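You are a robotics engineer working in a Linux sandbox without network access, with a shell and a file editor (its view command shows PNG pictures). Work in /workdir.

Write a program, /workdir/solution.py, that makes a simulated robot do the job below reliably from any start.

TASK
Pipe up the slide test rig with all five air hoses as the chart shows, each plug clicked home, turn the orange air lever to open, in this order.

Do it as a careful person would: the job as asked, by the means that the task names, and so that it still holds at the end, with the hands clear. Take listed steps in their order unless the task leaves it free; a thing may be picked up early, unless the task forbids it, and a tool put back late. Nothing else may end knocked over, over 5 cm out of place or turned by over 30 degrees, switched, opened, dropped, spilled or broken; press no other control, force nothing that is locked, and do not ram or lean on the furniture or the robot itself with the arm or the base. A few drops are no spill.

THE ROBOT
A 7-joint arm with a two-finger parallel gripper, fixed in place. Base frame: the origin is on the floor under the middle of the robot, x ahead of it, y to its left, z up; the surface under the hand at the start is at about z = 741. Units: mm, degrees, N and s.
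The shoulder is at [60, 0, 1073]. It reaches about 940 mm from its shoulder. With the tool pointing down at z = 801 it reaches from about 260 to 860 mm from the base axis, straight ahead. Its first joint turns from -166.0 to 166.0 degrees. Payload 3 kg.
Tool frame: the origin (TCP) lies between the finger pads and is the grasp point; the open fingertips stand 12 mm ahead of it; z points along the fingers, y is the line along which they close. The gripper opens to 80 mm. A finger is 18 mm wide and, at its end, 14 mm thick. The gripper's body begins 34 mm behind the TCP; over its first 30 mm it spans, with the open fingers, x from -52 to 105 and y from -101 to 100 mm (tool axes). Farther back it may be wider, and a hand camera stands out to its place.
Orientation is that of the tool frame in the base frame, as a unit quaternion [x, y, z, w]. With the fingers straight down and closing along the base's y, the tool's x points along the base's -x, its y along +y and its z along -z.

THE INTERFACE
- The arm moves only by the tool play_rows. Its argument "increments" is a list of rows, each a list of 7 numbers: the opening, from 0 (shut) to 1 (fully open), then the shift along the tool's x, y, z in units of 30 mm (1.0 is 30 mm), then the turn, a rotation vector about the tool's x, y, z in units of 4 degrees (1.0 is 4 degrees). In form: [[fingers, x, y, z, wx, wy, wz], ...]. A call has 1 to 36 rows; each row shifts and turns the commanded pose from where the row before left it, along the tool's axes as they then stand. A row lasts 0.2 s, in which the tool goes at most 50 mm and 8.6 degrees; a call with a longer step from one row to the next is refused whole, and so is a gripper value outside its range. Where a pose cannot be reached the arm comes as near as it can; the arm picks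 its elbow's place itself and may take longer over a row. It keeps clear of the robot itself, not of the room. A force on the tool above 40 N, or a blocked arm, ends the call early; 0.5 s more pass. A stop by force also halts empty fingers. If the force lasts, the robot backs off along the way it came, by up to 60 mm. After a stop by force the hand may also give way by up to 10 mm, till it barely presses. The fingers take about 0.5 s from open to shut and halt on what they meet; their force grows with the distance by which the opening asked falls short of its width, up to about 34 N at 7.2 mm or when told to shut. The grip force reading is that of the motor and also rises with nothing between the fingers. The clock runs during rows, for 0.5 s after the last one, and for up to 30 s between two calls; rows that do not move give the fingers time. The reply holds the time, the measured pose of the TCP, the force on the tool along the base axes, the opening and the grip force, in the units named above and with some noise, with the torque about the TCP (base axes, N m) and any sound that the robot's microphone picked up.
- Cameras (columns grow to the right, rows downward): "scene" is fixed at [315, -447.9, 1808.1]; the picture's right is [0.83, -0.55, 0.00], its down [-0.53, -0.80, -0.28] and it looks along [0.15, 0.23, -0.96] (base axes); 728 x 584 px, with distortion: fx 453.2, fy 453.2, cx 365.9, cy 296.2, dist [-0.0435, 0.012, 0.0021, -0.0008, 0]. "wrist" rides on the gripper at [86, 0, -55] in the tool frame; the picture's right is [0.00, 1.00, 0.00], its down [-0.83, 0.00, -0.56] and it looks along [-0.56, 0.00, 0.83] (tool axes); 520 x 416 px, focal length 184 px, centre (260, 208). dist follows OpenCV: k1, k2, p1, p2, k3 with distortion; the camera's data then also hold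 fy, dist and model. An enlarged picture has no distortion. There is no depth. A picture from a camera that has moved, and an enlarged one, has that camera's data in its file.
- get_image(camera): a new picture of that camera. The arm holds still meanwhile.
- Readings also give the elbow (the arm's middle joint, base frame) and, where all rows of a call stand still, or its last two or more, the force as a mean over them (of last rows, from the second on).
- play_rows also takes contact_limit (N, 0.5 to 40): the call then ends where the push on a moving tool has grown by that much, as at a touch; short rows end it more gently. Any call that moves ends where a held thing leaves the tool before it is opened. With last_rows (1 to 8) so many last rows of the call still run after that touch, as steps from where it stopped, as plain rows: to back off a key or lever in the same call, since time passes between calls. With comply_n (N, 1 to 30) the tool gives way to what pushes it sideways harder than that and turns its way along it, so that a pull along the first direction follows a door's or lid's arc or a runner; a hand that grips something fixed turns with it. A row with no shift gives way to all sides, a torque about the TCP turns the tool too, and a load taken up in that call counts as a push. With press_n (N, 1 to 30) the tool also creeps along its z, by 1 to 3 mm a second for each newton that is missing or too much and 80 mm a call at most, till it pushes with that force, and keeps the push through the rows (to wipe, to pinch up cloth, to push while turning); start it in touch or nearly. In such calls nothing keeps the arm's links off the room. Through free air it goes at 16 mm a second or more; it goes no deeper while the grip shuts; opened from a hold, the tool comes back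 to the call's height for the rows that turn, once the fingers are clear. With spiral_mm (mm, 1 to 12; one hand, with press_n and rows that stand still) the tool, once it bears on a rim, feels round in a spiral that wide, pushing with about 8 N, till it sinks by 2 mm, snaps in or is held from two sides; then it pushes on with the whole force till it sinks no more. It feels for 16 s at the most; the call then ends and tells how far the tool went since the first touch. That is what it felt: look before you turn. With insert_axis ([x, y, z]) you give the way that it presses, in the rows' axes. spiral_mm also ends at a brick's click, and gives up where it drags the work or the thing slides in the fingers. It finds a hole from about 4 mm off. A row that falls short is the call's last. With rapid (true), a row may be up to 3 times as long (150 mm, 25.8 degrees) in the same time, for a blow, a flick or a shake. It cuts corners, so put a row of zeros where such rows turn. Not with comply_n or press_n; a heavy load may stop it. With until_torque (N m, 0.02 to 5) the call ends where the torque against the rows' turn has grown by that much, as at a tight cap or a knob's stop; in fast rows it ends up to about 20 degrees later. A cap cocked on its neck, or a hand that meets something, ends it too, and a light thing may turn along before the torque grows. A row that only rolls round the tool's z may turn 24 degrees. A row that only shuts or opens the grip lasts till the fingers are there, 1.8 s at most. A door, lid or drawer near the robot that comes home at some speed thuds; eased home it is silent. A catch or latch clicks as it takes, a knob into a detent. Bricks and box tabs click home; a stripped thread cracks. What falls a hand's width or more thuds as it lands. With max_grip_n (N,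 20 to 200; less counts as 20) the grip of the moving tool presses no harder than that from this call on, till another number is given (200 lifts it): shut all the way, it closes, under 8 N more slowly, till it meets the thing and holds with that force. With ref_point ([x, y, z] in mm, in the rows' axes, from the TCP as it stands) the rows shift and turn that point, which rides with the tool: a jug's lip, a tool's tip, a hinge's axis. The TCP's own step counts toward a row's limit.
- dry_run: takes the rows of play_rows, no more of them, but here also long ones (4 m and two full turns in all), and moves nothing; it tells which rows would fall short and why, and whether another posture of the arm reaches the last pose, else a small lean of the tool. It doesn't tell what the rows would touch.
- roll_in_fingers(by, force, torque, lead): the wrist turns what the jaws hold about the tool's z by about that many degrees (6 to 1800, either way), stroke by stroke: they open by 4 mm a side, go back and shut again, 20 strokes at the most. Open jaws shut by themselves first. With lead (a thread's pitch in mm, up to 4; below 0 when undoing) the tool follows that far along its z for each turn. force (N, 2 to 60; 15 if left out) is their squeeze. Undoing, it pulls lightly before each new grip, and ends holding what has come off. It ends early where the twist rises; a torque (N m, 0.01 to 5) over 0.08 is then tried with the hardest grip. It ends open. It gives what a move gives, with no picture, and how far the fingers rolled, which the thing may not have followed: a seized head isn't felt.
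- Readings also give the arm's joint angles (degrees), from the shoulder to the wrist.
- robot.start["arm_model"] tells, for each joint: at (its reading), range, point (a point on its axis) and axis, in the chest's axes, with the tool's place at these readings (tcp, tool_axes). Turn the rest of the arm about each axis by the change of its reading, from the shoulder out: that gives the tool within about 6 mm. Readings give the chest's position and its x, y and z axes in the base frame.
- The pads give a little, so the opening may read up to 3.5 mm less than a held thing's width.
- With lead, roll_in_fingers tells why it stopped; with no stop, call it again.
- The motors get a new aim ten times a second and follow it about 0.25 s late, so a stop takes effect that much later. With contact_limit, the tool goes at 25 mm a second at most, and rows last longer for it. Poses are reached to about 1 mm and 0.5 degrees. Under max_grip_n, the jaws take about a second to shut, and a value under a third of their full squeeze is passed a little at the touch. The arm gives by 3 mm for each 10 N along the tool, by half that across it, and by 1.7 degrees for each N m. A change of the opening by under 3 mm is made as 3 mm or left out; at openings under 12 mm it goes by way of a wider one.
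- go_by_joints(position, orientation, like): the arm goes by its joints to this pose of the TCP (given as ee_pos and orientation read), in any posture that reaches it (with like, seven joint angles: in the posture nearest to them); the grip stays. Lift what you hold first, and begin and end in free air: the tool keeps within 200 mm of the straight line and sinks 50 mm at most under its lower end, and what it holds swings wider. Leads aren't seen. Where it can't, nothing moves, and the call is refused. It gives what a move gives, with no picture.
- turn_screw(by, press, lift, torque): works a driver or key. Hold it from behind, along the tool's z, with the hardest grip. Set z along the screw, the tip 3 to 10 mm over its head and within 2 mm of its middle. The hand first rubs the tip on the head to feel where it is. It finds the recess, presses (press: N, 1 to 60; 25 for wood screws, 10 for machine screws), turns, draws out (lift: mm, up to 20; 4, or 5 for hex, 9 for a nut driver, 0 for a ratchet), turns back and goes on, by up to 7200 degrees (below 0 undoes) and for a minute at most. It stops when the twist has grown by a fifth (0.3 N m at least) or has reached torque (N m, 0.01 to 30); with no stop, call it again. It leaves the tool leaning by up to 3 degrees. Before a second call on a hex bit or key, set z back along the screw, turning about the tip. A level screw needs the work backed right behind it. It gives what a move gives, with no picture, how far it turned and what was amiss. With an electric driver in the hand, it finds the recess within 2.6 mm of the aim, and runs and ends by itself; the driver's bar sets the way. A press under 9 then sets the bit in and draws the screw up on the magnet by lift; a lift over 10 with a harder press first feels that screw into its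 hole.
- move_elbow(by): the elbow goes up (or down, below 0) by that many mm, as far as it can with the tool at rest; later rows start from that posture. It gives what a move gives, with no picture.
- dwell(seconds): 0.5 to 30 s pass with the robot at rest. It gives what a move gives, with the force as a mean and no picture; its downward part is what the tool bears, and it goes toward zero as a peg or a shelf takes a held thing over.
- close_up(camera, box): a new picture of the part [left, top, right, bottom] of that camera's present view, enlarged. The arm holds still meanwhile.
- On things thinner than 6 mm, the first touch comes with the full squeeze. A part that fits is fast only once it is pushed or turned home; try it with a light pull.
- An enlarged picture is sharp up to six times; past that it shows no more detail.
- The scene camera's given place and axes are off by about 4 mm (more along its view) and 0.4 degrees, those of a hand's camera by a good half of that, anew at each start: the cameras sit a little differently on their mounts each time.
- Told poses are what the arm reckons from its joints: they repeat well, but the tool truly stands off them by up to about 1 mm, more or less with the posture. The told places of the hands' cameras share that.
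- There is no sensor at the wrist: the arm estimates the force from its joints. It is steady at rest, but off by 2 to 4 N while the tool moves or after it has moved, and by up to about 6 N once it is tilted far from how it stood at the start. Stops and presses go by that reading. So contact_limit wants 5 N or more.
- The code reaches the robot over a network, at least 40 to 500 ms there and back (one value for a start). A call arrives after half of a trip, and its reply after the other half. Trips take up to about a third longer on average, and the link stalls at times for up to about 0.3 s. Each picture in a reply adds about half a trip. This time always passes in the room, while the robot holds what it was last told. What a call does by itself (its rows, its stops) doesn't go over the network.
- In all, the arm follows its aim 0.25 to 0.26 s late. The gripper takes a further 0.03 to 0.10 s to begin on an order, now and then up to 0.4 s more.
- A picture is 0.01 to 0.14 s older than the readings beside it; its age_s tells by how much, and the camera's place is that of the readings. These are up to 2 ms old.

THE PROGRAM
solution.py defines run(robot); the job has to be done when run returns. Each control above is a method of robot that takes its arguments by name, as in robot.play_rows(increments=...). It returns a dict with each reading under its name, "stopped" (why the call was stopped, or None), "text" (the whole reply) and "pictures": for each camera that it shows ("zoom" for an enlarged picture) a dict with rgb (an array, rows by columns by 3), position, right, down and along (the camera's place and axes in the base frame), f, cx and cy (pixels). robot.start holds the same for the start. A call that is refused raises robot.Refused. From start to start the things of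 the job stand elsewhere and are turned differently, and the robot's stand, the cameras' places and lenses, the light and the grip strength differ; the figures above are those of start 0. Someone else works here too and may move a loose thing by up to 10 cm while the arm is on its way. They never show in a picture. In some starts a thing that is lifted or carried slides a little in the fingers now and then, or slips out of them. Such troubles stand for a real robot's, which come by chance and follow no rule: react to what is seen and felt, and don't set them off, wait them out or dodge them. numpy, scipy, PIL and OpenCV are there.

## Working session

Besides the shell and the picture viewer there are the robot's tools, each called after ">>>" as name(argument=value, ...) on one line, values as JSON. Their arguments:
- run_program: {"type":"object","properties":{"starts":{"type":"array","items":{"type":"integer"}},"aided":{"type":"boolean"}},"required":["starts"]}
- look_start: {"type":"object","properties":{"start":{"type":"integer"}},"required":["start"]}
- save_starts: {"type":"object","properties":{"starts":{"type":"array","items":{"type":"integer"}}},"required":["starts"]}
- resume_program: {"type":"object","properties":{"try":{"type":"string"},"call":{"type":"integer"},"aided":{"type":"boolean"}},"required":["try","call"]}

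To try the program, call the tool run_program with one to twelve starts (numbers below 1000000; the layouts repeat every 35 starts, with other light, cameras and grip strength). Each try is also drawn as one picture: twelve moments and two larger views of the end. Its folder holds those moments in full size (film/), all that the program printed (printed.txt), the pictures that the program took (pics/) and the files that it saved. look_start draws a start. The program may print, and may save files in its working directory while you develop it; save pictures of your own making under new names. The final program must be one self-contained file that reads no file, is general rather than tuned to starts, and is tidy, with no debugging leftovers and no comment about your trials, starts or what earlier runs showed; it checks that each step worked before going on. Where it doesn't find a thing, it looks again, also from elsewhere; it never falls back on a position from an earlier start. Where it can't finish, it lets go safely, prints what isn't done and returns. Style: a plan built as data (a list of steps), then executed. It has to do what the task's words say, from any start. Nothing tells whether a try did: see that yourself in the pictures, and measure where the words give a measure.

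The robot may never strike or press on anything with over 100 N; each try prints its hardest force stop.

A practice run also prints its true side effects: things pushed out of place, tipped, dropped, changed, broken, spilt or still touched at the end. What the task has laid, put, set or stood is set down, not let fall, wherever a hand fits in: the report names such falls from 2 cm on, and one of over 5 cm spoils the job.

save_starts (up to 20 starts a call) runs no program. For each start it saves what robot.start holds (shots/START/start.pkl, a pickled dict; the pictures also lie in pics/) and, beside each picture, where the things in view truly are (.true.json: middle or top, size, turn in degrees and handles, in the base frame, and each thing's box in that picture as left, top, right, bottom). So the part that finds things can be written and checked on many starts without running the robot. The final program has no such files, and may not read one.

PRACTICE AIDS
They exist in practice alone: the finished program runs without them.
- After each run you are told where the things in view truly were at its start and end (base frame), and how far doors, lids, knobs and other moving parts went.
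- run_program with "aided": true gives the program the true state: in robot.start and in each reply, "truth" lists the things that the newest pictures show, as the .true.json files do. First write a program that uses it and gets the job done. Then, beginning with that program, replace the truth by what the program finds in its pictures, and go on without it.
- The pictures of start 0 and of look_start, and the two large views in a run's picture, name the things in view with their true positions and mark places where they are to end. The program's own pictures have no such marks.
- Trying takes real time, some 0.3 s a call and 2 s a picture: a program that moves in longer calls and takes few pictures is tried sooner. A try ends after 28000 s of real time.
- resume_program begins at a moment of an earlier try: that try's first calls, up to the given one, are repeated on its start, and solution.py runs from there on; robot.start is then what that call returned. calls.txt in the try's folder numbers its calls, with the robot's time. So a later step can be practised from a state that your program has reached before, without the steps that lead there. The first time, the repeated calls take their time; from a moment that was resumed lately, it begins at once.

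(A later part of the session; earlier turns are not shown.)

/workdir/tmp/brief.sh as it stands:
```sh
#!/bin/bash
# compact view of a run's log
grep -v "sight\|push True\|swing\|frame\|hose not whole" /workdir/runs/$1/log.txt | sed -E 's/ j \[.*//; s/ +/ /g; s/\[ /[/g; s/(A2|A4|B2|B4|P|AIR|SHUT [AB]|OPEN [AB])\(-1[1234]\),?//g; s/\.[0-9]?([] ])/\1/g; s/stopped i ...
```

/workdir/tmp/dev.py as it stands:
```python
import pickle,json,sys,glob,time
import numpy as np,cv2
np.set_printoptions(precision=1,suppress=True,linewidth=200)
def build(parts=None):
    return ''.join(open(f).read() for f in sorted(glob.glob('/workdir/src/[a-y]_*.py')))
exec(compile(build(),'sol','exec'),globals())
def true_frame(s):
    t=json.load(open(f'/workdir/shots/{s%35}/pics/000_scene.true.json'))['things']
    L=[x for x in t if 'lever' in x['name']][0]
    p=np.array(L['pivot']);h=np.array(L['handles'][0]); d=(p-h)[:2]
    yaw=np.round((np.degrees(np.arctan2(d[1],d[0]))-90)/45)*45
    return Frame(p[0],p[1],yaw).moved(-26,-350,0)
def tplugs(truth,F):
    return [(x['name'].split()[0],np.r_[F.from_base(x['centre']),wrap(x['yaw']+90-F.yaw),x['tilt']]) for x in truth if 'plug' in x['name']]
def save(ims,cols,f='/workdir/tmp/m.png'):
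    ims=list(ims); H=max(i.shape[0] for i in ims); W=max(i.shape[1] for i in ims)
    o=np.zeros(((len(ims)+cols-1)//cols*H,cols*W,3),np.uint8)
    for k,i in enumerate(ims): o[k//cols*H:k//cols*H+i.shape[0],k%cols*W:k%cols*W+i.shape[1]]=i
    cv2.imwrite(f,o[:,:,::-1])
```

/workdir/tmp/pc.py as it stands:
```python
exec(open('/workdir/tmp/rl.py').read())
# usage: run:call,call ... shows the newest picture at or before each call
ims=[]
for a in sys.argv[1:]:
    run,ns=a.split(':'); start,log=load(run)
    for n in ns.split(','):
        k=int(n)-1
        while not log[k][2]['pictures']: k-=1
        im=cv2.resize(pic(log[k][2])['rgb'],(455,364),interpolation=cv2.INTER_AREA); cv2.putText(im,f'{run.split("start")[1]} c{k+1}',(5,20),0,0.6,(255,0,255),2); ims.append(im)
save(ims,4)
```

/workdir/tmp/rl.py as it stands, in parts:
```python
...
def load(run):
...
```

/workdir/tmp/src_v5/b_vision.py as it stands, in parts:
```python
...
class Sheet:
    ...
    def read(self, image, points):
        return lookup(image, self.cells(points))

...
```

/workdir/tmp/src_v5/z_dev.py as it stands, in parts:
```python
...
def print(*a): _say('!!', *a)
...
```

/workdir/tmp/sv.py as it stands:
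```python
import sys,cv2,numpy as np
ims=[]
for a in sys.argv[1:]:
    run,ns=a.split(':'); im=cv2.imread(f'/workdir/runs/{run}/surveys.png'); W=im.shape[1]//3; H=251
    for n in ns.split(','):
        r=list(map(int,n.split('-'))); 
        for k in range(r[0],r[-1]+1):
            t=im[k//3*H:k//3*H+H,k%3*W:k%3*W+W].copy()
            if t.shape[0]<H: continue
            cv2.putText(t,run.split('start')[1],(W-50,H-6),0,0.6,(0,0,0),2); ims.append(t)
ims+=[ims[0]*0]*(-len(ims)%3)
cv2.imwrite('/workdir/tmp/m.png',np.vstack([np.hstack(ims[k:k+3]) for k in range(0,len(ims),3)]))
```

View /workdir/tmp/m.png

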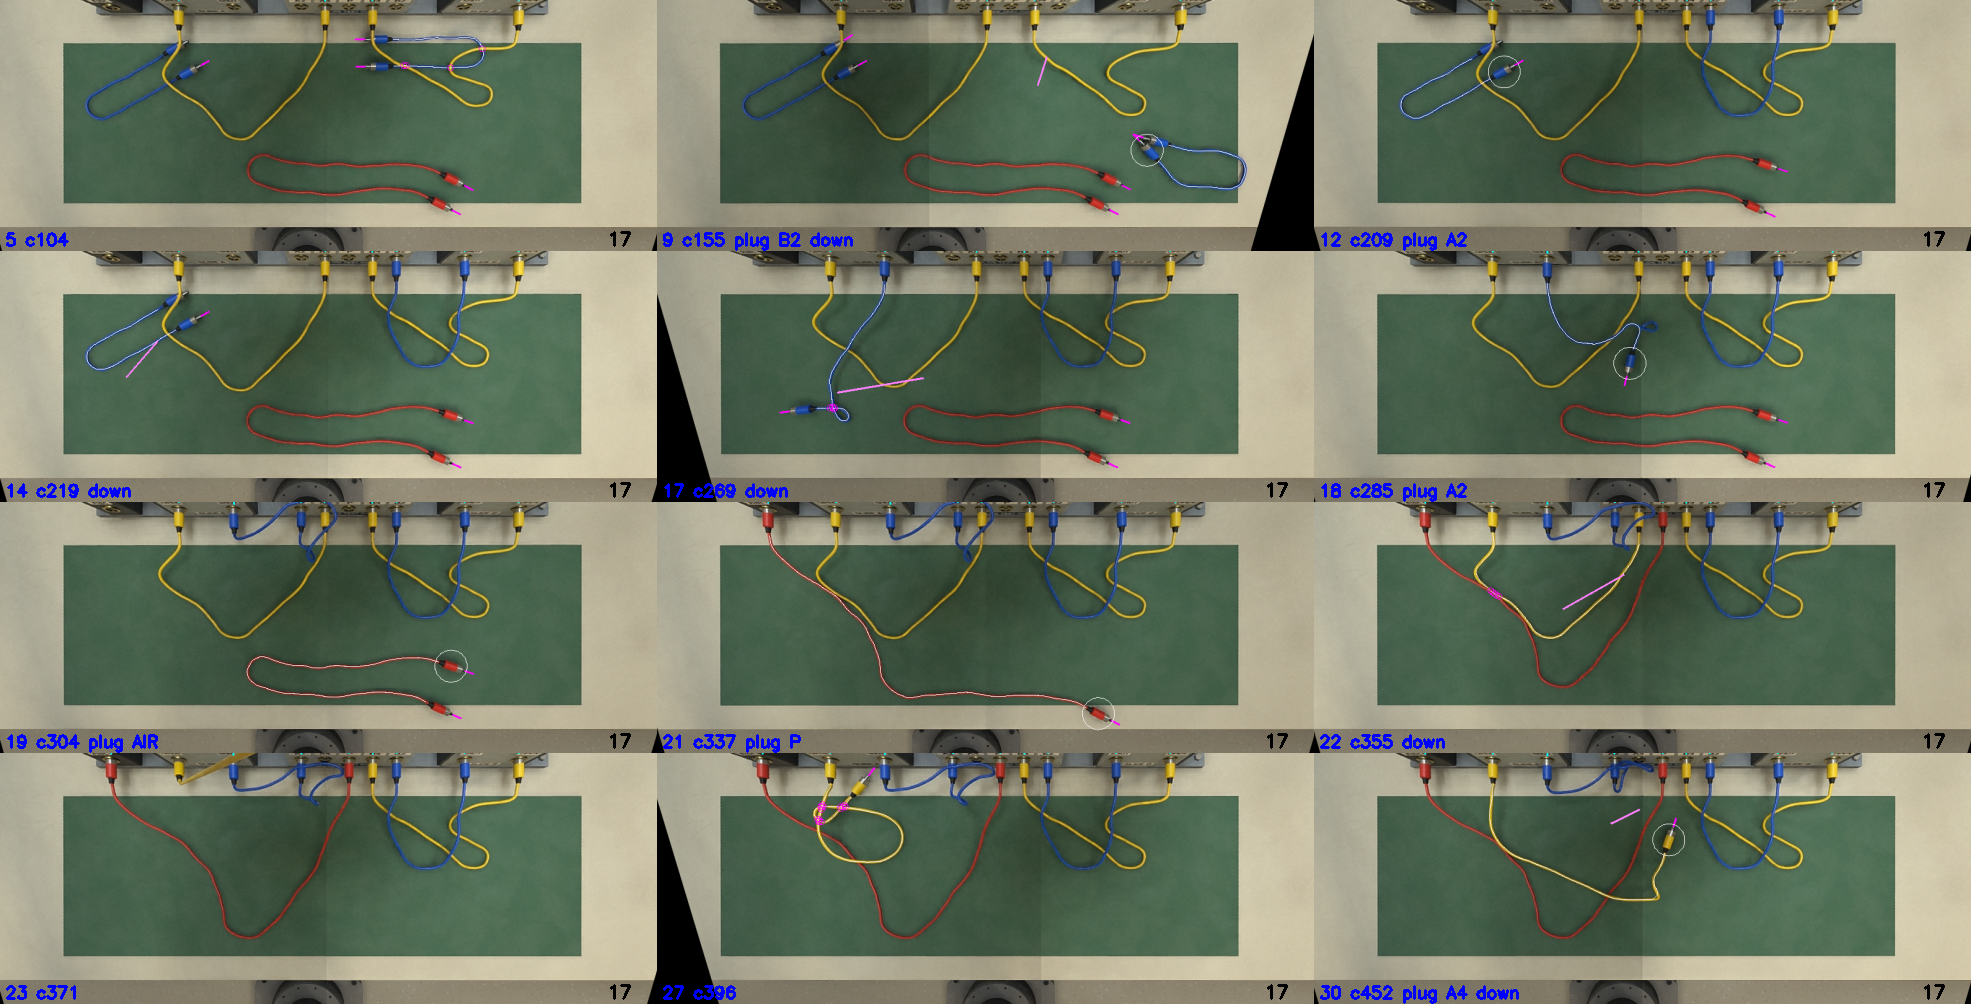

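```bash
cd /workdir; tmp/brief.sh 024_start15 130 | grep -v "changed by as much" | sed -E 's/ r:.*//' | head -140
```

```text
[20s c15] survey 0 b:(-65 -127 94),(-103 238 -95),(-59 235 -94),(-109 -129 94) y:(-126 -63 56),(-163 -39 57),(-119 121 -119),(-80 
[20s c15] PLUG yellow OPEN B [-125 -62 56] cost 0 [-129 -68 757 56 12 ] False
[30s c21] took cost 0 [-129 -68 757 57 12 ] open 21 dz 0 w 11.4
[46s c33] survey 1 b:(-103 238 -95),(-59 234 -95),(-110 -130 93),(-66 -127 92) y:(-164 -40 57),(-119 120 -119),(-80 99 -117)
[46s c33] PLUG yellow B4 [-163 -39 56] cost 0 [-167 -45 757 56 12 ] False
[56s c39] took cost 0 [-166 -44 757 57 12 ] open 21 dz 0 w 11.7
[72s c52] survey 2 b:(-103 239 -95),(-66 -127 92),(-59 235 -94),(-109 -130 93) y:B4(-15),(-119 121 -119),(-80 100 -118)
[72s c52] TUG yellow [array([-80.4, 99.7, -118])]
[86s c59] took cost 1 [-79 180 754 -6 0 ] open 37 dz 2 w 2.7
[86s c59] set down [-220 231 760 56 0 ]
[97s c68] survey 3 b:(-65 -127 92),(-58 235 -93),(-102 239 -95),(-110 -130 94) y:(-144 227 -40),(-119 118 -120)
[97s c68] TUG yellow [array([-143.7, 226.9, -40])]
[110s c75] took cost 2 [-151 285 754 61 0 ] open 17 dz 2 w 2.7
[110s c75] set down [-162 364 760 1 0 ]
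[122s c84] survey 4 b:(-59 235 -95),(-103 239 -94),(-66 -127 91),(-110 -130 93) y:B4(-15),(-69 53 117),(-46 23 -40)
[122s c84] TUG yellow [array([-69.2, 52.8, 117]), array([-46.2, 23.1, -40])]
[127s c86] !! A4 - OPEN A: the yellow hose is no longer where it was
[130s c89] survey 5 b:(-58 235 -93),(-102 238 -94),(-65 -127 91),(-109 -130 92) y:
[130s c89] !! A4 - OPEN A: no yellow hose is to be seen
[133s c92] survey 6 b:(-59 235 -95),(-103 239 -95),(-110 -130 94),(-66 -127 94) y:B4(-15)
[133s c92] !! A4 - OPEN A: no yellow hose is to be seen
[137s c95] survey 7 b:(-65 -127 91),(-110 -130 93),(-59 235 -94),(-103 239 -95) y:(-90 -38 113)
[137s c95] TUG yellow [array([-90.4, -37.6, 113]), array([15.7, -159 , -43])]
[142s c97] !! A4 - OPEN A: the yellow hose is no longer where it was
[145s c100] survey 8 b:(-59 235 -94),(-102 239 -95),(-65 -127 92),(-109 -130 92) y:
[145s c100] !! A4 - OPEN A: no yellow hose is to be seen
[148s c103] survey 9 b:(-58 235 -93),(-65 -127 92),(-103 238 -95),(-109 -130 94) y:(-89 -14 97)
[148s c103] TUG yellow [array([-89 , -14.3, 97 ]), array([-31.1, -290.5, -50 ])]
[164s c110] took cost 0 [-158 -212 754 12 0 ] open 17 dz 5 w 0.0
[164s c110] !! A4 - OPEN A: the jaws are not cleanly on the yellow hose
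[167s c113] !! A hose hangs on a finger; laying it off.
[172s c118] !! A hose hangs on a finger; laying it off.
[177s c123] !! A hose hangs on a finger; laying it off.
[185s c130] survey 10 b:(-102 239 -95),(-59 235 -94),(-110 -130 92) y:B4(-15),OPEN B(-15)
[185s c130] !! A4 - OPEN A: no yellow hose is to be seen
[188s c133] survey 11 b:(-58 235 -93),(-65 -127 94),(-110 -130 93),(-102 239 -94) y:B4(-15),
[188s c133] !! A4 - OPEN A: no yellow hose is to be seen
[192s c136] survey 12 b:(-59 235 -94),(-103 238 -94),(-110 -130 93),(-66 -127 93) y:
[192s c136] !! A4 - OPEN A: no yellow hose is to be seen
[197s c139] survey 13 b:(-66 -127 94),(-59 235 -95),(-102 239 -95) y:
[197s c139] !! A4 - OPEN A: no yellow hose is to be seen
[201s c142] survey 14 b:(-58 235 -94),(-102 238 -94),(-110 -130 91) y:B4(-15),OPEN B(-15)
[201s c142] !! A4 - OPEN A: no yellow hose is to be seen
[204s c145] survey 15 b:(-58 235 -93),(-65 -127 91),(-102 238 -94),(-110 -130 91) y:B4(-15),
[204s c145] !! A4 - OPEN A: no yellow hose is to be seen
[208s c148] survey 16 b:(-66 -127 93),(-103 238 -94),(-59 235 -96),(-110 -130 90) y:B4(-15),OPEN B(-15),(-69 -48 113)
[208s c148] TUG yellow [array([-68.9, -47.6, 112]), array([-1.8, -204.6, -91])]
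[212s c150] !! A4 - OPEN A: the yellow hose is no longer where it was
[215s c153] survey 17 b:(-102 238 -95),(-58 235 -94),(-110 -130 92),(-66 -127 94) y:B4(-15),OPEN B(-15),(-72 -58 118)
[215s c153] TUG yellow [array([-71.7, -58.1, 117]), array([21.1, -91.5, -11])]
[227s c160] took cost 0 [-50 -68 756 -12 14 ] open 17 dz 2 w 0.0
[227s c160] !! A4 - OPEN A: the jaws are not cleanly on the yellow hose
[229s c163] !! A hose hangs on a finger; laying it off.
[235s c168] !! A hose hangs on a finger; laying it off.
[240s c173] !! A hose hangs on a finger; laying it off.
[248s c180] survey 18 b:(-59 235 -93),(-103 238 -95),(-65 -126 93),(-110 -130 98) y:B4(-15),(-28 -16 0)
[248s c180] PLUG yellow A4 [-132 -81 132] cost 6 [-130 -83 757 147 12 ] False
[255s c182] !! A4 - OPEN A: the yellow plug is not where it was expected
[260s c185] survey 19 b:(-65 -126 94),(-58 235 -94),(-102 239 -95) y:B4(-15),OPEN B(-15),(-17 -123 50),(-28 -16 3)
[260s c185] TUG yellow [array([-16.7, -122.6, 49]), array([-6.8, -28.2, 7])]
[271s c192] took cost 13 [-56 -36 756 22 14 ] open 17 dz 5 w 0.0
[271s c192] !! A4 - OPEN A: the jaws are not cleanly on the yellow hose
[276s c199] survey 20 b:(-102 239 -95),(-66 -126 94),(-59 235 -95),(-111 -129 101) y:B4(-15),OPEN B(-15),(-28 -18 -8)
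[276s c199] PLUG yellow OPEN A [-217 -190 -126] cost 7 [-213 -185 757 -74 12 ] False
[282s c201] !! A4 - OPEN A: the yellow plug is not where it was expected
[285s c204] survey 21 b:(-66 -126 94),(-103 239 -95),(-59 235 -95),(-111 -129 100) y:B4(-15),(-22 -110 60),(-28 -18 -6)
[285s c204] TUG yellow [array([-22.3, -110.5, 59]), array([-28.4, -17.8, -6 ])]
[298s c211] took cost 0 [-153 -99 754 -70 0 ] open 17 dz 2 w 0.0
[298s c211] !! A4 - OPEN A: the jaws are not cleanly on the yellow hose
[304s c218] survey 22 b:(-66 -127 94),(-59 235 -93),(-103 238 -94),(-111 -129 100) y:B4(-15),(-28 -18 -3),(-22 -111 60)
[304s c218] TUG yellow [array([-22.4, -110.9, 59]), array([-28.4, -17.9, -2])]
[317s c225] took cost 0 [-152 -101 754 -69 0 ] open 17 dz 1 w 0.0
[317s c225] !! A4 - OPEN A: the jaws are not cleanly on the yellow hose
[324s c232] survey 23 b:(-59 235 -95),(-66 -127 95),(-103 239 -94),(-112 -129 100) y:B4(-15),OPEN B(-15),(-29 -18 -2),(-23 -111 59
[324s c232] TUG yellow [array([-28.5, -17.5, -2]), array([-22.6, -110.8, 59])]
[337s c239] took cost 2 [-156 -76 754 49 0 ] open 17 dz 2 w 0.0
[337s c239] !! A4 - OPEN A: the jaws are not cleanly on the yellow hose
[343s c246] survey 24 b:(-58 235 -94),(-102 238 -95),(-66 -126 94),(-112 -130 98) y:B4(-15),(-29 -17 -6)
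[343s c246] TUG yellow [array([-28.6, -17.2, -6 ]), array([-54 , -281.9, -77 ])]
[356s c253] took cost 0 [-186 -203 754 -26 0 ] open 17 dz 2 w 2.7
[356s c253] set down [-311 -418 760 31 0 ]
[360s c254] play_rows None ['heard: pop, pop'] F [0.4, -0.1, -0]
[370s c262] survey 25 b:(-115 -131 91),(-59 235 -94),(-103 239 -95) y:(-153 -226 44),(-129 -309 31),(-43 -166 75),(-32 -74 5)
[370s c262] PLUG yellow OPEN A [-31 -73 5 ] cost 1 [-40 -74 758 -10 23 ] False
[381s c268] took cost 1 [-39 -74 758 -8 23 ] open 26 dz 0 w 11.4
[396s c280] survey 26 b:(-103 -141 84),(-103 239 -94),(-58 235 -93),(-117 -131 89),(-109 -178 -93) y:(-129 -309 30),(-152 -228 36)
[396s c280] TUG yellow [array([-38.1, -114.2, -81])]
[408s c287] took cost 0 [-72 -44 754 -2 0 ] open 26 dz 2 w 2.4
[408s c287] set down [-148 -45 760 19 0 ]
[419s c296] survey 27 b:(-103 -141 84),(-102 239 -94),(-116 -131 90),(-58 235 -97),(-109 -178 -94) y:(-129 -309 29),(-152 -228 37)
[419s c296] PLUG yellow A4 [-71 -56 -32 ] cost 0 [-77 -52 757 -32 12 ] False
[429s c302] took cost 0 [-76 -52 757 -32 12 ] open 21 dz 0 w 11.7
[443s c314] survey 28 b:(-103 -141 84),(-59 235 -95),(-102 238 -95),(-116 -131 90),(-109 -178 -95) y:(-128 -309 30),(-152 -228 37)
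[443s c314] TUG blue [array([-116.2, -131 , 89]), array([-102.7, -141.4, 84 ])]
[457s c321] took cost 0 [-72 -244 754 -18 0 ] open 37 dz 2 w 2.7
[457s c321] set down [-307 -331 760 -95 0 ]
[471s c330] survey 29 b:(-224 -274 4),(-163 -210 38),(-58 235 -95),(-102 239 -95) y:(-128 -310 32),(-193 -218 57)
[471s c330] PLUG blue B2 [-224 -274 4] cost 3 [-234 -275 757 4 12 ] False
[481s c336] took cost 1 [-229 -271 757 1 12 ] open 21 dz 1 w 11.7
[495s c348] survey 30 b:(-159 -223 15),(-102 239 -95),(-58 235 -94) y:(-128 -310 30)
[495s c348] PLUG blue SHUT B [-159 -223 15] cost 0 [-165 -225 757 15 12 ] False
[505s c354] took cost 0 [-163 -224 757 2 12 ] open 26 dz 0 w 11.7
[518s c366] survey 31 b:(-58 235 -95),(-102 239 -94) y:(-130 -308 29),(-193 -211 60)
[518s c366] TUG blue [array([-58.3, 235 , -95 ])]
[531s c373] took cost 0 [-91 371 754 38 0 ] open 37 dz 2 w 2.4
[531s c373] set down [-280 438 760 93 0 ]
[545s c382] survey 32 b:(-113 344 -42),(-250 309 -85) y:(-130 -308 29),(-193 -211 60)
[545s c382] PLUG blue SHUT A [-113 344 -41] cost 0 [-118 348 757 -41 12 ] False
[555s c388] took cost 0 [-118 347 757 -42 12 ] open 21 dz 1 w 11.7
[570s c400] survey 33 b:B2(-15),(-266 314 -171) y:(-130 -309 29),(-193 -211 59)
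[570s c400] PLUG blue A2 [-265 313 -170] cost 0 [-260 314 757 174 12 ] False
[582s c406] took cost 0 [-259 314 757 175 12 ] open 26 dz 0 w 11.7
[603s c420] survey 34 b: y:(-129 -309 29),(-193 -211 60)
[603s c420] PLUG red AIR [-213 -154 -94] cost 1 [-213 -149 757 -124 17 ] False
[616s c426] took cost 1 [-212 -148 757 -123 17 ] open 33 dz 0 w 11.7
[621s c428] LAY READY
[621s c428] set down [-112 350 759 0 11]
[632s c437] survey 35 b: y:(-129 -309 28),(-193 -211 60)
[632s c437] TUG red [array([-38.9, 394.5, 82])]
[645s c444] took cost 1 [-61 343 756 5 14 ] open 26 dz 2 w 2.4
[645s c444] set down [-133 358 760 -33 0 ]
[656s c453] survey 36 b:SHUT B(-15),A2(-15), y:A4(-15),(-130 -308 28),(-193 -211 60)
[656s c453] PLUG red P [-273 -145 -105 ] cost 0 [-271 -139 756 -105 9 ] False
[667s c459] play_rows  1:  passed its limit at 40 N (the [] F [1.1, -0.7, 0]
[669s c461] took cost 0 [-270 -138 756 -105 9 ] open 21 dz 1 w 11.7
[685s c473] survey 37 b: y:(-129 -308 29),(-192 -210 60)
[685s c473] PLUG red AIR [-67 365 18] cost 0 [-73 363 757 18 20 ] False
[696s c479] took cost 0 [-74 361 757 20 20 ] open 21 dz 0 w 11.7
[699s c481] !! P - AIR: the red plug is not to be seen properly in the jaws
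[711s c491] survey 38 b:A2(-15), y:OPEN A(-15),(-130 -309 30),(-193 -211 60)
[711s c491] PLUG red AIR [-65 365 17] cost 0 [-72 363 757 17 20 ] False
[722s c497] took cost 0 [-72 361 757 22 20 ] open 21 dz 0 w 11.7
[735s c509] survey 39 b: y:(-193 -210 60),(-129 -308 29)
[735s c509] PLUG yellow B4 [-192 -210 59] cost 0 [-196 -216 757 59 12 ] False
[747s c515] took cost 0 [-195 -216 757 58 12 ] open 21 dz 0 w 11.7
[762s c527] survey 40 b:B2(-15),SHUT B(-15), y:B4(-15),(-126 -313 2)
[762s c527] PLUG yellow OPEN B [-125 -312 2] cost 3 [-134 -313 757 -12 12 ] False
[774s c533] took cost 0 [-130 -312 757 6 12 ] open 21 dz 0 w 11.7
[787s c545] survey 41 b: y:
[793s c547] lever 5.0
```

```bash
cd /workdir; python3 tmp/sv.py 024_start15:2,3,4,5,6,9,10,18,19,24,25,36
```

```text
(no output)
```

View /workdir/tmp/m.png

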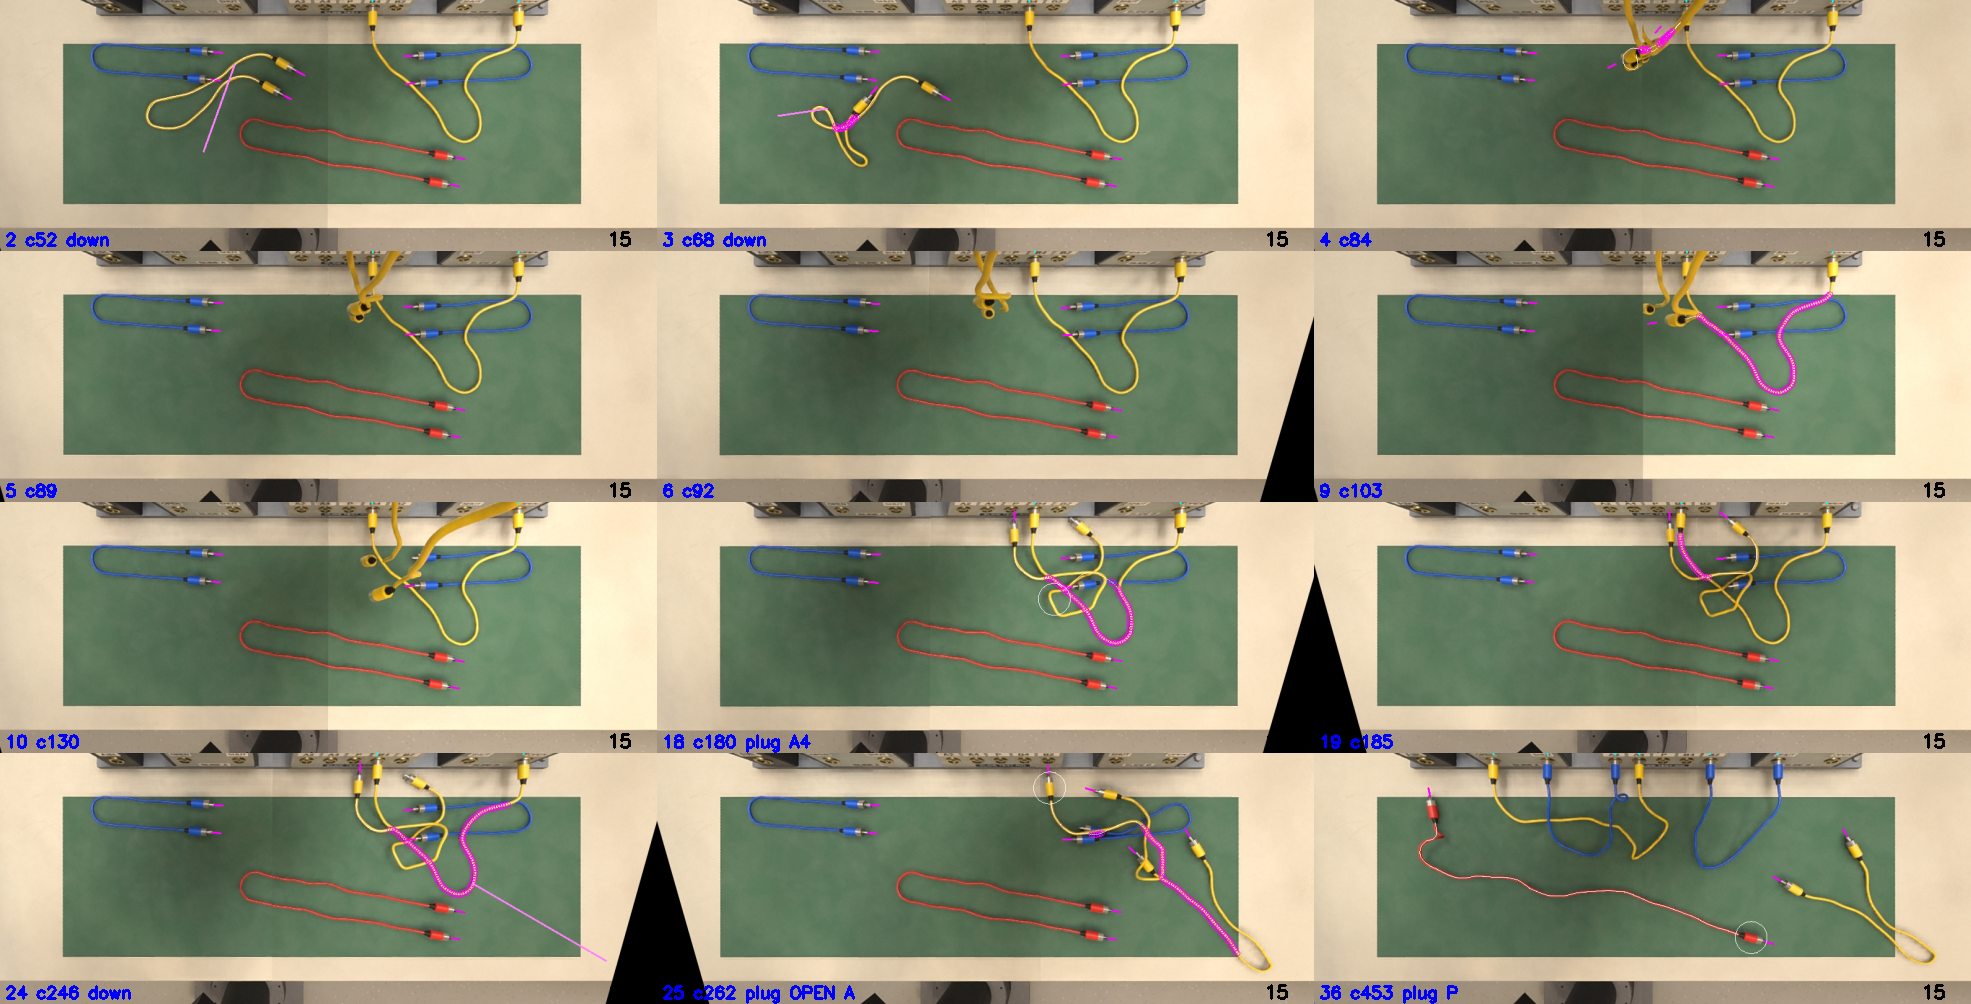

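```bash
cd /workdir; cat tmp/rl.py; python3 - <<'E'
exec(open('/workdir/tmp/rl.py').read())
start,log=load('024_start15')
for k in list(range(68,84))+list(range(104,129)):
    n,kw,r=log[k]
    print(k+1,n,len(kw.get('increments',[])),np.round(r.get('ee_pos',[0]),0),r.get('grip_width'),r.get('contact_force'),list(r['pictures']))
E
```

```text
exec(open('/workdir/tmp/dev.py').read())
import re,os
def load(run):
    start,log=pickle.load(open(f'/workdir/runs/{run}/log.pkl','rb'))
    files=[f for f in sorted(glob.glob(f'/workdir/runs/{run}/pics/*.png'),key=lambda f:int(os.path.basename(f).split('_')[0])) if not os.path.basename(f).startswith('000')]
    k=0
    for name,kw,rep in log:
        for cam,p in rep['pictures'].items():
            p['file']=files[k]; k+=1
    assert k==len(files),(k,len(files))
    start['pictures']={c:{**json.load(open(f'/workdir/runs/{run}/pics/000_{c}.json')),'rgb':cv2.imread(f'/workdir/runs/{run}/pics/000_{c}.png')[:,:,::-1].copy()} for c in ('scene','wrist')}
    return start,log
def pic(rep):
    p=list(rep['pictures'].values())[0]
    return {**p,'rgb':cv2.imread(p['file'])[:,:,::-1].copy()}
def text(run):
    f=f'/workdir/runs/{run}/log.txt'
    return open(f if os.path.exists(f) else f.replace('log.txt','printed.txt')).read()
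class Dummy:
    class Refused(Exception): pass
    def __init__(s,start): s.start=start
def fitter(run):
    start,log=load(run); T=text(run)
    m=re.search(r'frame \[(.*?)\] (\S+) mount \[(.*?)\]',T); o=np.array(m[1].split(),float)
    f=Fitter(Dummy(start)); f.arm.frame=Frame(o[0],o[1],float(m[2]),o[2]); f.arm.mount=np.array(m[3].split(),float)
    calls={int(n):int(c) for c,n in re.findall(r'c(\d+)[^\]]*\] survey (\d+)',T)}
    def at(n):
        c=calls[n]; l,r=pic(log[c-2][2]),pic(log[c-1][2])
        f.scene=Scene(f.arm.view({**l,'rgb':np.hstack([l['rgb'],r['rgb']])}),TABLE_LOW,TABLE_HIGH,PORT_COLOURS)
        f.plugged={e.port:e for es in f.scene.ends.values() for e in es if e.port}
    return f,at,log
69 play_rows 9 [352. 471. 884.] 39.6 [-0.6, -0.6, 0.3] []
70 close_up 0 [0] None None ['zoom']
71 dry_run 10 [0] None None []
72 play_rows 12 [307. 413. 767.] 16.5 [-0.7, 0.7, 0.3] []
73 play_rows 10 [307. 413. 754.] 16.8 [0.2, -1.1, 0.8] []
74 play_rows 1 [307. 414. 755.] 16.5 [-0.3, -0.8, -0.3] []
75 play_rows 1 [307. 413. 755.] 2.7 [-0.2, -1.0, -0.3] []
76 play_rows 15 [242. 461. 772.] 2.4 [-0.8, -1.0, -0.6] []
77 play_rows 6 [244. 461. 759.] 2.4 [-0.8, -1.6, 0.2] []
78 play_rows 1 [244. 461. 758.] 19.5 [0.0, -1.4, -0.7] []
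79 play_rows 2 [244. 461. 798.] 19.5 [0.2, -0.7, -0.4] []
80 close_up 0 [0] None None ['zoom']
81 play_rows 3 [243. 460. 867.] 19.5 [-1.1, -0.9, -1.3] []
82 play_rows 11 [ 530.  276. 1106.] 19.5 [2.9, -1.1, -1.5] []
83 close_up 0 [0] None None ['zoom']
84 close_up 0 [0] None None ['zoom']
105 close_up 0 [0] None None ['zoom']
106 dry_run 4 [0] None None []
107 play_rows 6 [654.  56. 767.] 16.5 [0.4, -0.7, 0.7] []
108 play_rows 10 [653.  56. 758.] 16.5 [-0.9, -0.3, 1.5] []
109 play_rows 1 [653.  56. 758.] 16.5 [-0.7, -0.2, 0.6] []
110 play_rows 1 [652.  56. 758.] 0.0 [-0.7, -0.2, 0.3] []
111 play_rows 1 [652.  56. 758.] 21.9 [-0.7, -0.1, 0.0] []
112 play_rows 2 [652.  56. 798.] 21.9 [0.1, 0.0, -1.3] []
113 close_up 0 [0] None None ['zoom']
114 play_rows 3 [652.  56. 775.] 21.9 [1.3, -0.6, 0.1] []
115 play_rows 6 [652.  56. 762.] 21.9 [0.7, -1.4, 0.1] []
116 play_rows 1 [652.  56. 762.] 54.9 [0.6, -1.4, 0.1] []
117 play_rows 2 [652.  56. 801.] 54.9 [0.0, -0.5, 1.5] []
118 close_up 0 [0] None None ['zoom']
119 play_rows 3 [653.  56. 774.] 54.9 [0.1, -1.2, 0.6] []
120 play_rows 6 [651.  56. 763.] 54.9 [0.1, -1.1, 1.2] []
121 play_rows 1 [651.  56. 763.] 69.9 [0.2, -1.0, 1.1] []
122 play_rows 2 [650.  56. 802.] 69.9 [-0.8, -0.5, -0.4] []
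123 close_up 0 [0] None None ['zoom']
124 play_rows 3 [651.  56. 774.] 69.9 [-0.5, -1.1, 0.4] []
125 play_rows 6 [651.  57. 762.] 69.9 [-0.1, -0.6, -0.3] []
126 play_rows 1 [651.  57. 762.] 80.1 [-0.1, -0.7, -0.4] []
127 play_rows 5 [650.  57. 867.] 80.1 [0.1, 0.0, 0.7] []
128 play_rows 10 [ 530.  276. 1105.] 80.1 [0.2, -0.3, -1.2] []
129 close_up 0 [0] None None ['zoom']
```

```bash
cd /workdir; python3 tmp/pc.py 024_start15:70,80,83,84,113,118,123,163,168,173 024_start17:411,416
```

```text
(no output)
```

View /workdir/tmp/m.png

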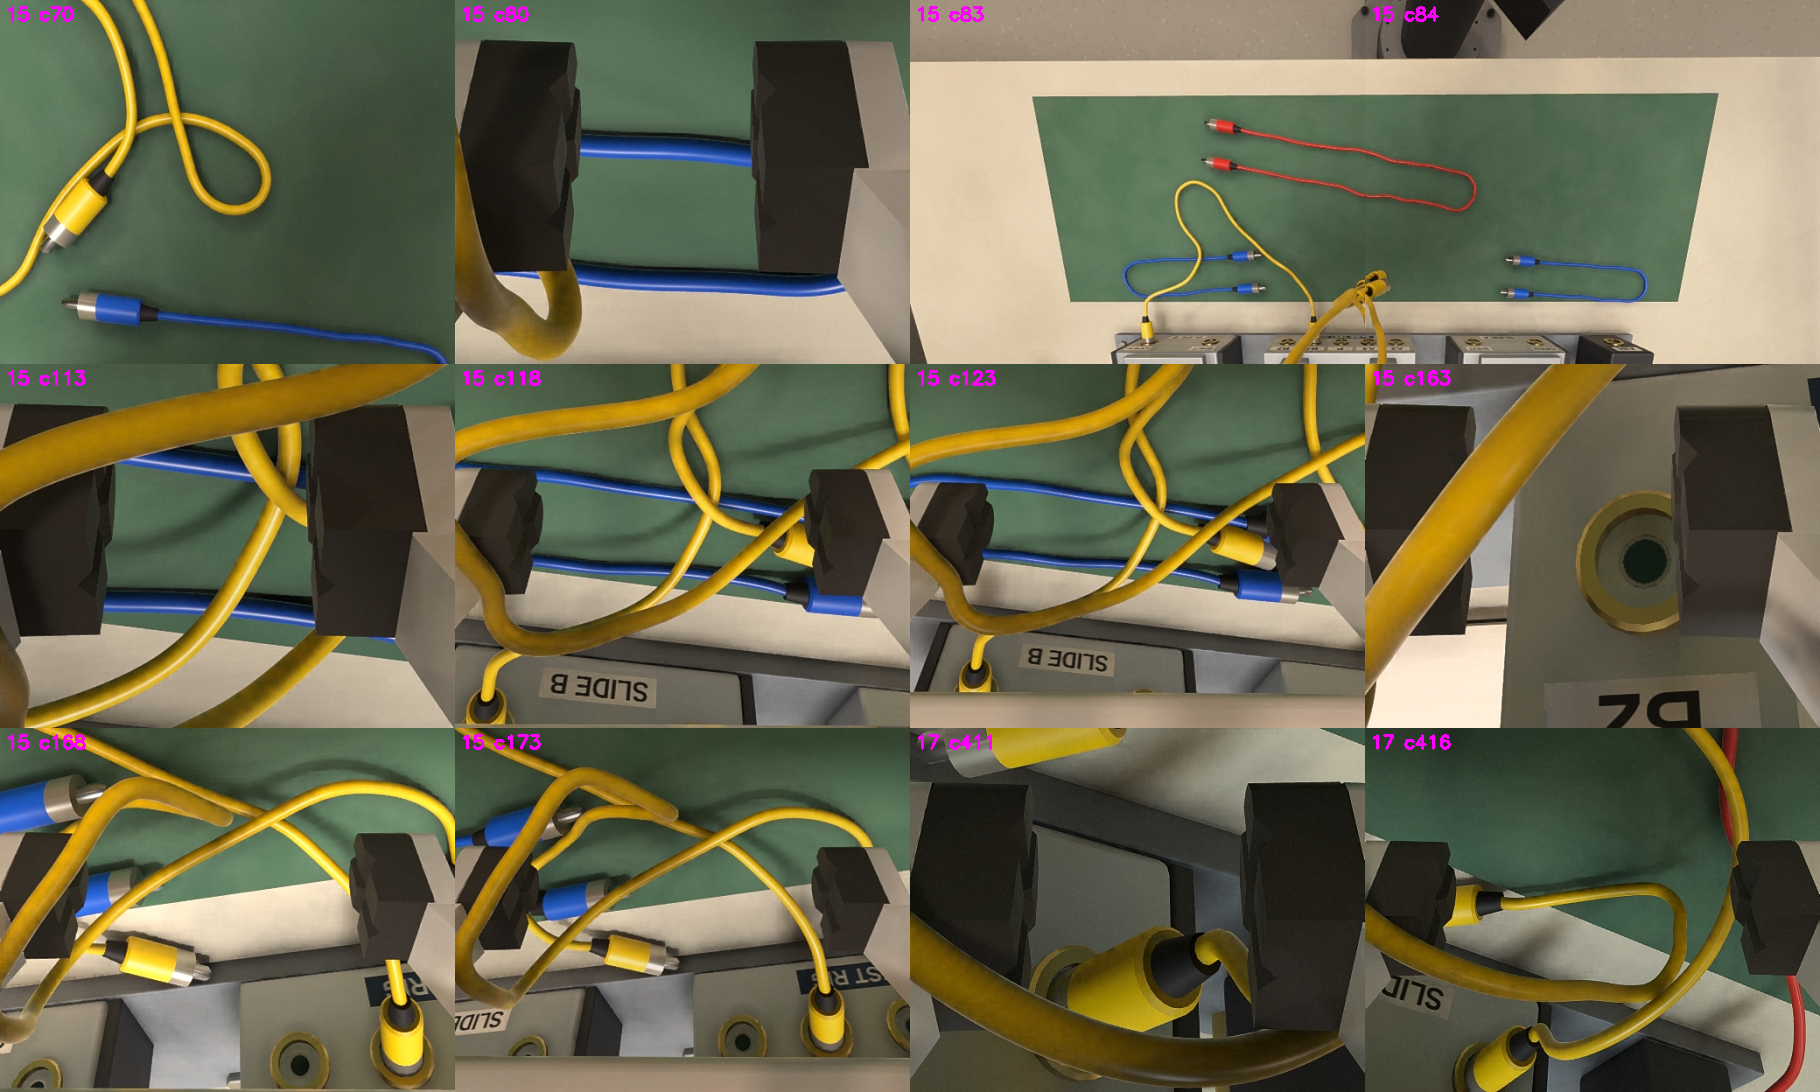

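```bash
cd /workdir; for s in 31 19 12 18 7 10 16 13 21; do echo == $s; tmp/brief.sh 024_start$s 130 | grep -v "changed by as much" | grep -B2 '!!\|pop\|its limit' | grep -v "^--\|lever\|All five" | sed -E 's/(survey [0-9]+).*/\1/' | cut -c1-110; done
```

```text
== 31
[288s c162] set down [-254 -147 760 -62 0 ]
[302s c171] survey 9
[302s c171] !! A2 - SHUT A: no blue hose is to be seen
[306s c174] survey 10
[306s c174] !! A2 - SHUT A: no blue hose is to be seen
[370s c211] survey 13
[370s c211] TUG blue [array([-121 , 238.1, -33])]
[376s c213] !! A2 - SHUT A: there is no room for the jaws
[379s c216] survey 14
[379s c216] TUG blue [array([-121.3, 238 , -32])]
[385s c218] !! A2 - SHUT A: there is no room for the jaws
[459s c260] took cost 0 [-77 183 754 19 0 ] open 17 dz 0 w 2.5
[459s c260] set down [-96 291 760 17 0 ]
[467s c265] !! A hose hangs on a finger; laying it off.
[478s c274] TUG blue [array([-131.7, 211.6, -135])]
[492s c281] took cost 2 [-137 250 754 -58 0 ] open 37 dz 1 w 0.0
[492s c281] !! A2 - SHUT A: the jaws are not cleanly on the blue hose
[495s c284] !! A hose hangs on a finger; laying it off.
== 19
[91s c50] survey 2
[91s c50] PLUG yellow B4 [-184 -19 2] cost 3 [-192 -19 756 32 9 ] False
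[96s c52] !! B4 - OPEN B: there is no room for the jaws
[281s c160] survey 9
[281s c160] PLUG blue SHUT B [-122 -135 93 ] cost 12 [-122 -143 757 78 12 ] False
[286s c162] !! B2 - SHUT B: there is no room for the jaws
[305s c172] took cost 0 [-122 -169 754 -89 0 ] open 17 dz 1 w 2.1
[305s c172] set down [-140 -61 760 -95 0 ]
[312s c177] !! A hose hangs on a finger; laying it off.
[318s c182] !! A hose hangs on a finger; laying it off.
[325s c187] !! A hose hangs on a finger; laying it off.
[335s c192] play_rows None ['heard: pop, pop'] F [0.1, 0.8, -0]
[335s c194] survey 11
[335s c194] TUG blue [array([-152.6, -8.7, 134])]
[341s c196] !! B2 - SHUT B: the hand cannot get there
[344s c199] survey 12
[344s c199] TUG blue [array([-157.1, -22.2, 154])]
[349s c201] !! B2 - SHUT B: the hand cannot get there
[352s c204] TUG blue [array([-152.7, 1 , 130])]
[366s c211] took cost 4 [-124 -90 754 64 0 ] open 67 dz 0 w 0.0
[366s c211] !! B2 - SHUT B: the jaws are not cleanly on the blue hose
[374s c218] survey 14
[374s c218] TUG blue [array([-141.6, 0.7, 110])]
[379s c220] !! B2 - SHUT B: there is no room for the jaws
[382s c223] survey 15
[382s c223] TUG blue [array([-148.3, -2.3, 128])]
[387s c225] !! B2 - SHUT B: there is no room for the jaws
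[416s c244] survey 17
[416s c244] TUG blue [array([-48.9, -141 , 6])]
[428s c250] !! B2 - SHUT B: a finger came down on something
[600s c345] survey 23
[600s c345] PLUG red AIR [-187 251 -99] cost 2 [-186 254 756 -84 5 ] False
[607s c347] !! P - AIR: the hand cannot get there
[726s c417] survey 28
[726s c417] TUG yellow [array([-28.9, 25.3, -28])]
[739s c422] play_rows  9:  passed its limit at 40 N (the [] F [0.9, 0.7, 3]
== 12
[84s c49] survey 2
[84s c49] TUG yellow [array([-66.3, -198.3, 131])]
[91s c51] !! B4 - OPEN B: the yellow hose is no longer where it was
[95s c54] survey 3
[95s c54] TUG yellow [array([-66.2, -198.2, 131])]
[102s c56] !! B4 - OPEN B: the yellow hose is no longer where it was
[106s c59] survey 4
[106s c59] TUG yellow [array([-66.1, -200.5, 130])]
[114s c61] !! B4 - OPEN B: the yellow hose is no longer where it was
[117s c64] survey 5
[117s c64] TUG yellow [array([-66.3, -196.7, 131])]
[125s c66] !! B4 - OPEN B: there is no room for the jaws
[129s c69] survey 6
[129s c69] TUG yellow [array([-66.4, -198.4, 131])]
[136s c71] !! B4 - OPEN B: the yellow hose is no longer where it was
[139s c74] survey 7
[139s c74] TUG yellow [array([-66.2, -198.4, 131])]
[146s c76] !! B4 - OPEN B: the yellow hose is no longer where it was
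[149s c79] survey 8
[149s c79] TUG yellow [array([-66.2, -198.6, 130])]
[156s c81] !! B4 - OPEN B: the yellow hose is no longer where it was
[222s c115] survey 11
[222s c115] RESEAT OPEN B
[232s c119] play_rows None ['heard: pop'] F [0.3, 0.1, -1]
[528s c284] survey 21
[528s c284] TUG blue [array([-75.9, 185 , -106])]
[535s c286] !! A2 - SHUT A: the hand cannot get there
== 18
[207s c138] TUG blue [array([-134.1, -145.6, -129])]
[219s c145] took cost 0 [-100 -92 754 45 0 ] open 26 dz 0 w 0.0
[219s c145] !! B2 - SHUT B: the jaws are not cleanly on the blue hose
[241s c159] took cost 10 [-104 -99 756 29 14 ] open 26 dz 1 w 3.8
[241s c159] set down [-171 -235 760 -95 0 ]
[246s c160] play_rows None ['heard: pop'] F [-0.5, 0.2, 2]
[283s c186] survey 10
[283s c186] TUG blue [array([-182.7, -167.9, 131])]
[288s c188] !! B2 - SHUT B: the blue hose is no longer where it was
[291s c191] survey 11
[291s c191] PLUG blue B2 [-55 -179 27] cost 3 [-57 -181 757 12 12 ] False
[296s c193] !! B2 - SHUT B: there is no room for the jaws
[299s c196] survey 12
[299s c196] TUG blue [array([-55.2, -180 , 27 ])]
[304s c198] !! B2 - SHUT B: the blue hose is no longer where it was
[306s c201] survey 13
[306s c201] TUG blue [array([-55 , -180.4, 26])]
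[312s c203] !! B2 - SHUT B: the blue hose is no longer where it was
[315s c206] survey 14
[315s c206] TUG blue [array([-55.7, -181.7, 24])]
[320s c208] !! B2 - SHUT B: there is no room for the jaws
[322s c211] survey 15
[322s c211] PLUG blue B2 [-54 -177 38] cost 1 [-56 -179 757 23 12 ] False
[326s c213] !! B2 - SHUT B: there is no room for the jaws
[329s c216] survey 16
[329s c216] PLUG blue B2 [-55 -179 27] cost 3 [-57 -180 757 12 12 ] False
[334s c218] !! B2 - SHUT B: there is no room for the jaws
[337s c221] survey 17
[337s c221] TUG blue [array([-54.9, -179.8, 27 ])]
[342s c223] !! B2 - SHUT B: the blue hose is no longer where it was
== 7
[167s c104] survey 5
[167s c104] PLUG blue B2 [-116 -100 59] cost 10 [-116 -101 757 29 12 ] False
[172s c106] !! B2 - SHUT B: there is no room for the jaws
[174s c109] survey 6
[174s c109] TUG blue [array([-117.5, -98.1, 62])]
[184s c114] play_rows  8:  passed its limit at 40 N (the [] F [0.4, -1.8, 1]
[227s c143] TUG blue [array([-160.6, -154.6, 88])]
[239s c150] took cost 3 [-180 -216 754 73 0 ] open 67 dz 1 w 5.6
[239s c150] !! B2 - SHUT B: the jaws are not cleanly on the blue hose
[246s c157] survey 9
[246s c157] TUG blue [array([-163.8, -150 , 79])]
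[251s c159] !! B2 - SHUT B: there is no room for the jaws
[253s c162] survey 10
[253s c162] TUG blue [array([-163.7, -149.9, 79])]
[259s c164] !! B2 - SHUT B: there is no room for the jaws
[261s c167] survey 11
[261s c167] TUG blue [array([-164.2, -149.6, 80])]
[267s c169] !! B2 - SHUT B: there is no room for the jaws
[270s c172] survey 12
[270s c172] TUG blue [array([-164 , -149.8, 80])]
[274s c174] !! B2 - SHUT B: there is no room for the jaws
[277s c177] TUG blue [array([-163.6, -149.7, 79])]
[290s c184] took cost 0 [-114 -142 754 -91 0 ] open 26 dz 0 w 0.0
[290s c184] !! B2 - SHUT B: the jaws are not cleanly on the blue hose
[310s c198] took cost 0 [-109 -131 754 68 0 ] open 17 dz 1 w 2.6
[310s c198] set down [-125 -35 760 107 0 ]
[324s c205] play_rows None ['heard: pop'] F [-2.0, -2.3, 0]
== 10
[440s c245] PLUG red AIR [-97 350 -9] cost 1 [-105 351 757 5 20 ] False
[453s c251] took cost 0 [-104 347 757 3 20 ] open 21 dz 0 w 12.0
[456s c253] !! P - AIR: the red plug is not to be seen properly in the jaws
[555s c313] PLUG red AIR [-189 382 21] cost 1 [-195 379 757 21 17 ] False
[569s c319] took cost 0 [-195 375 757 33 17 ] open 21 dz -0 w 12.0
[573s c321] !! P - AIR: the red plug is not to be seen properly in the jaws
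[588s c330] survey 18
[588s c330] TUG red [array([-190.2, 384 , 9])]
[596s c332] !! P - AIR: the red hose is no longer where it was
[599s c335] PLUG red AIR [-190 383 8] cost 2 [-200 382 757 8 17 ] False
[614s c341] took cost 0 [-196 378 757 23 17 ] open 21 dz 0 w 12.0
[618s c343] !! P - AIR: the red plug is not to be seen properly in the jaws
== 16
[106s c68] survey 3
[106s c68] TUG yellow [array([-126 , -111.6, -50])]
[118s c73] play_rows  9:  passed its limit at 40 N (the [] F [0.5, 0.0, 0]
[544s c353] survey 18
[544s c353] PLUG yellow B4 [-66 -47 50] cost 33 [-67 -48 757 20 12 ] False
[550s c355] !! B4 - OPEN B: the yellow plug is not where it was expected
[565s c365] took cost 0 [-109 -94 754 43 0 ] open 17 dz -0 w 2.9
[565s c365] set down [-182 -96 760 -19 0 ]
[569s c366] play_rows None ['heard: pop'] F [-0.7, -0.5, 2]
== 13
[230s c153] TUG blue [array([-242.2, -224 , -45])]
[242s c160] took cost 12 [-279 -197 754 -36 0 ] open 17 dz 4 w 0.0
[242s c160] !! B2 - SHUT B: the jaws are not cleanly on the blue hose
== 21
[336s c194] survey 10
[336s c194] PLUG blue SHUT A [-67 191 -57 ] cost 33 [-67 191 757 -5 12 ] False
[341s c196] !! A2 - SHUT A: there is no room for the jaws
```

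```bash
cd /workdir; python3 tmp/sv.py 024_start12:2,5,9,11 024_start18:7,8,10,12 024_start19:2,9,10,28 024_start7:5,8,10,14 024_start31:8,9,13,18
```

```text
(no output)
```

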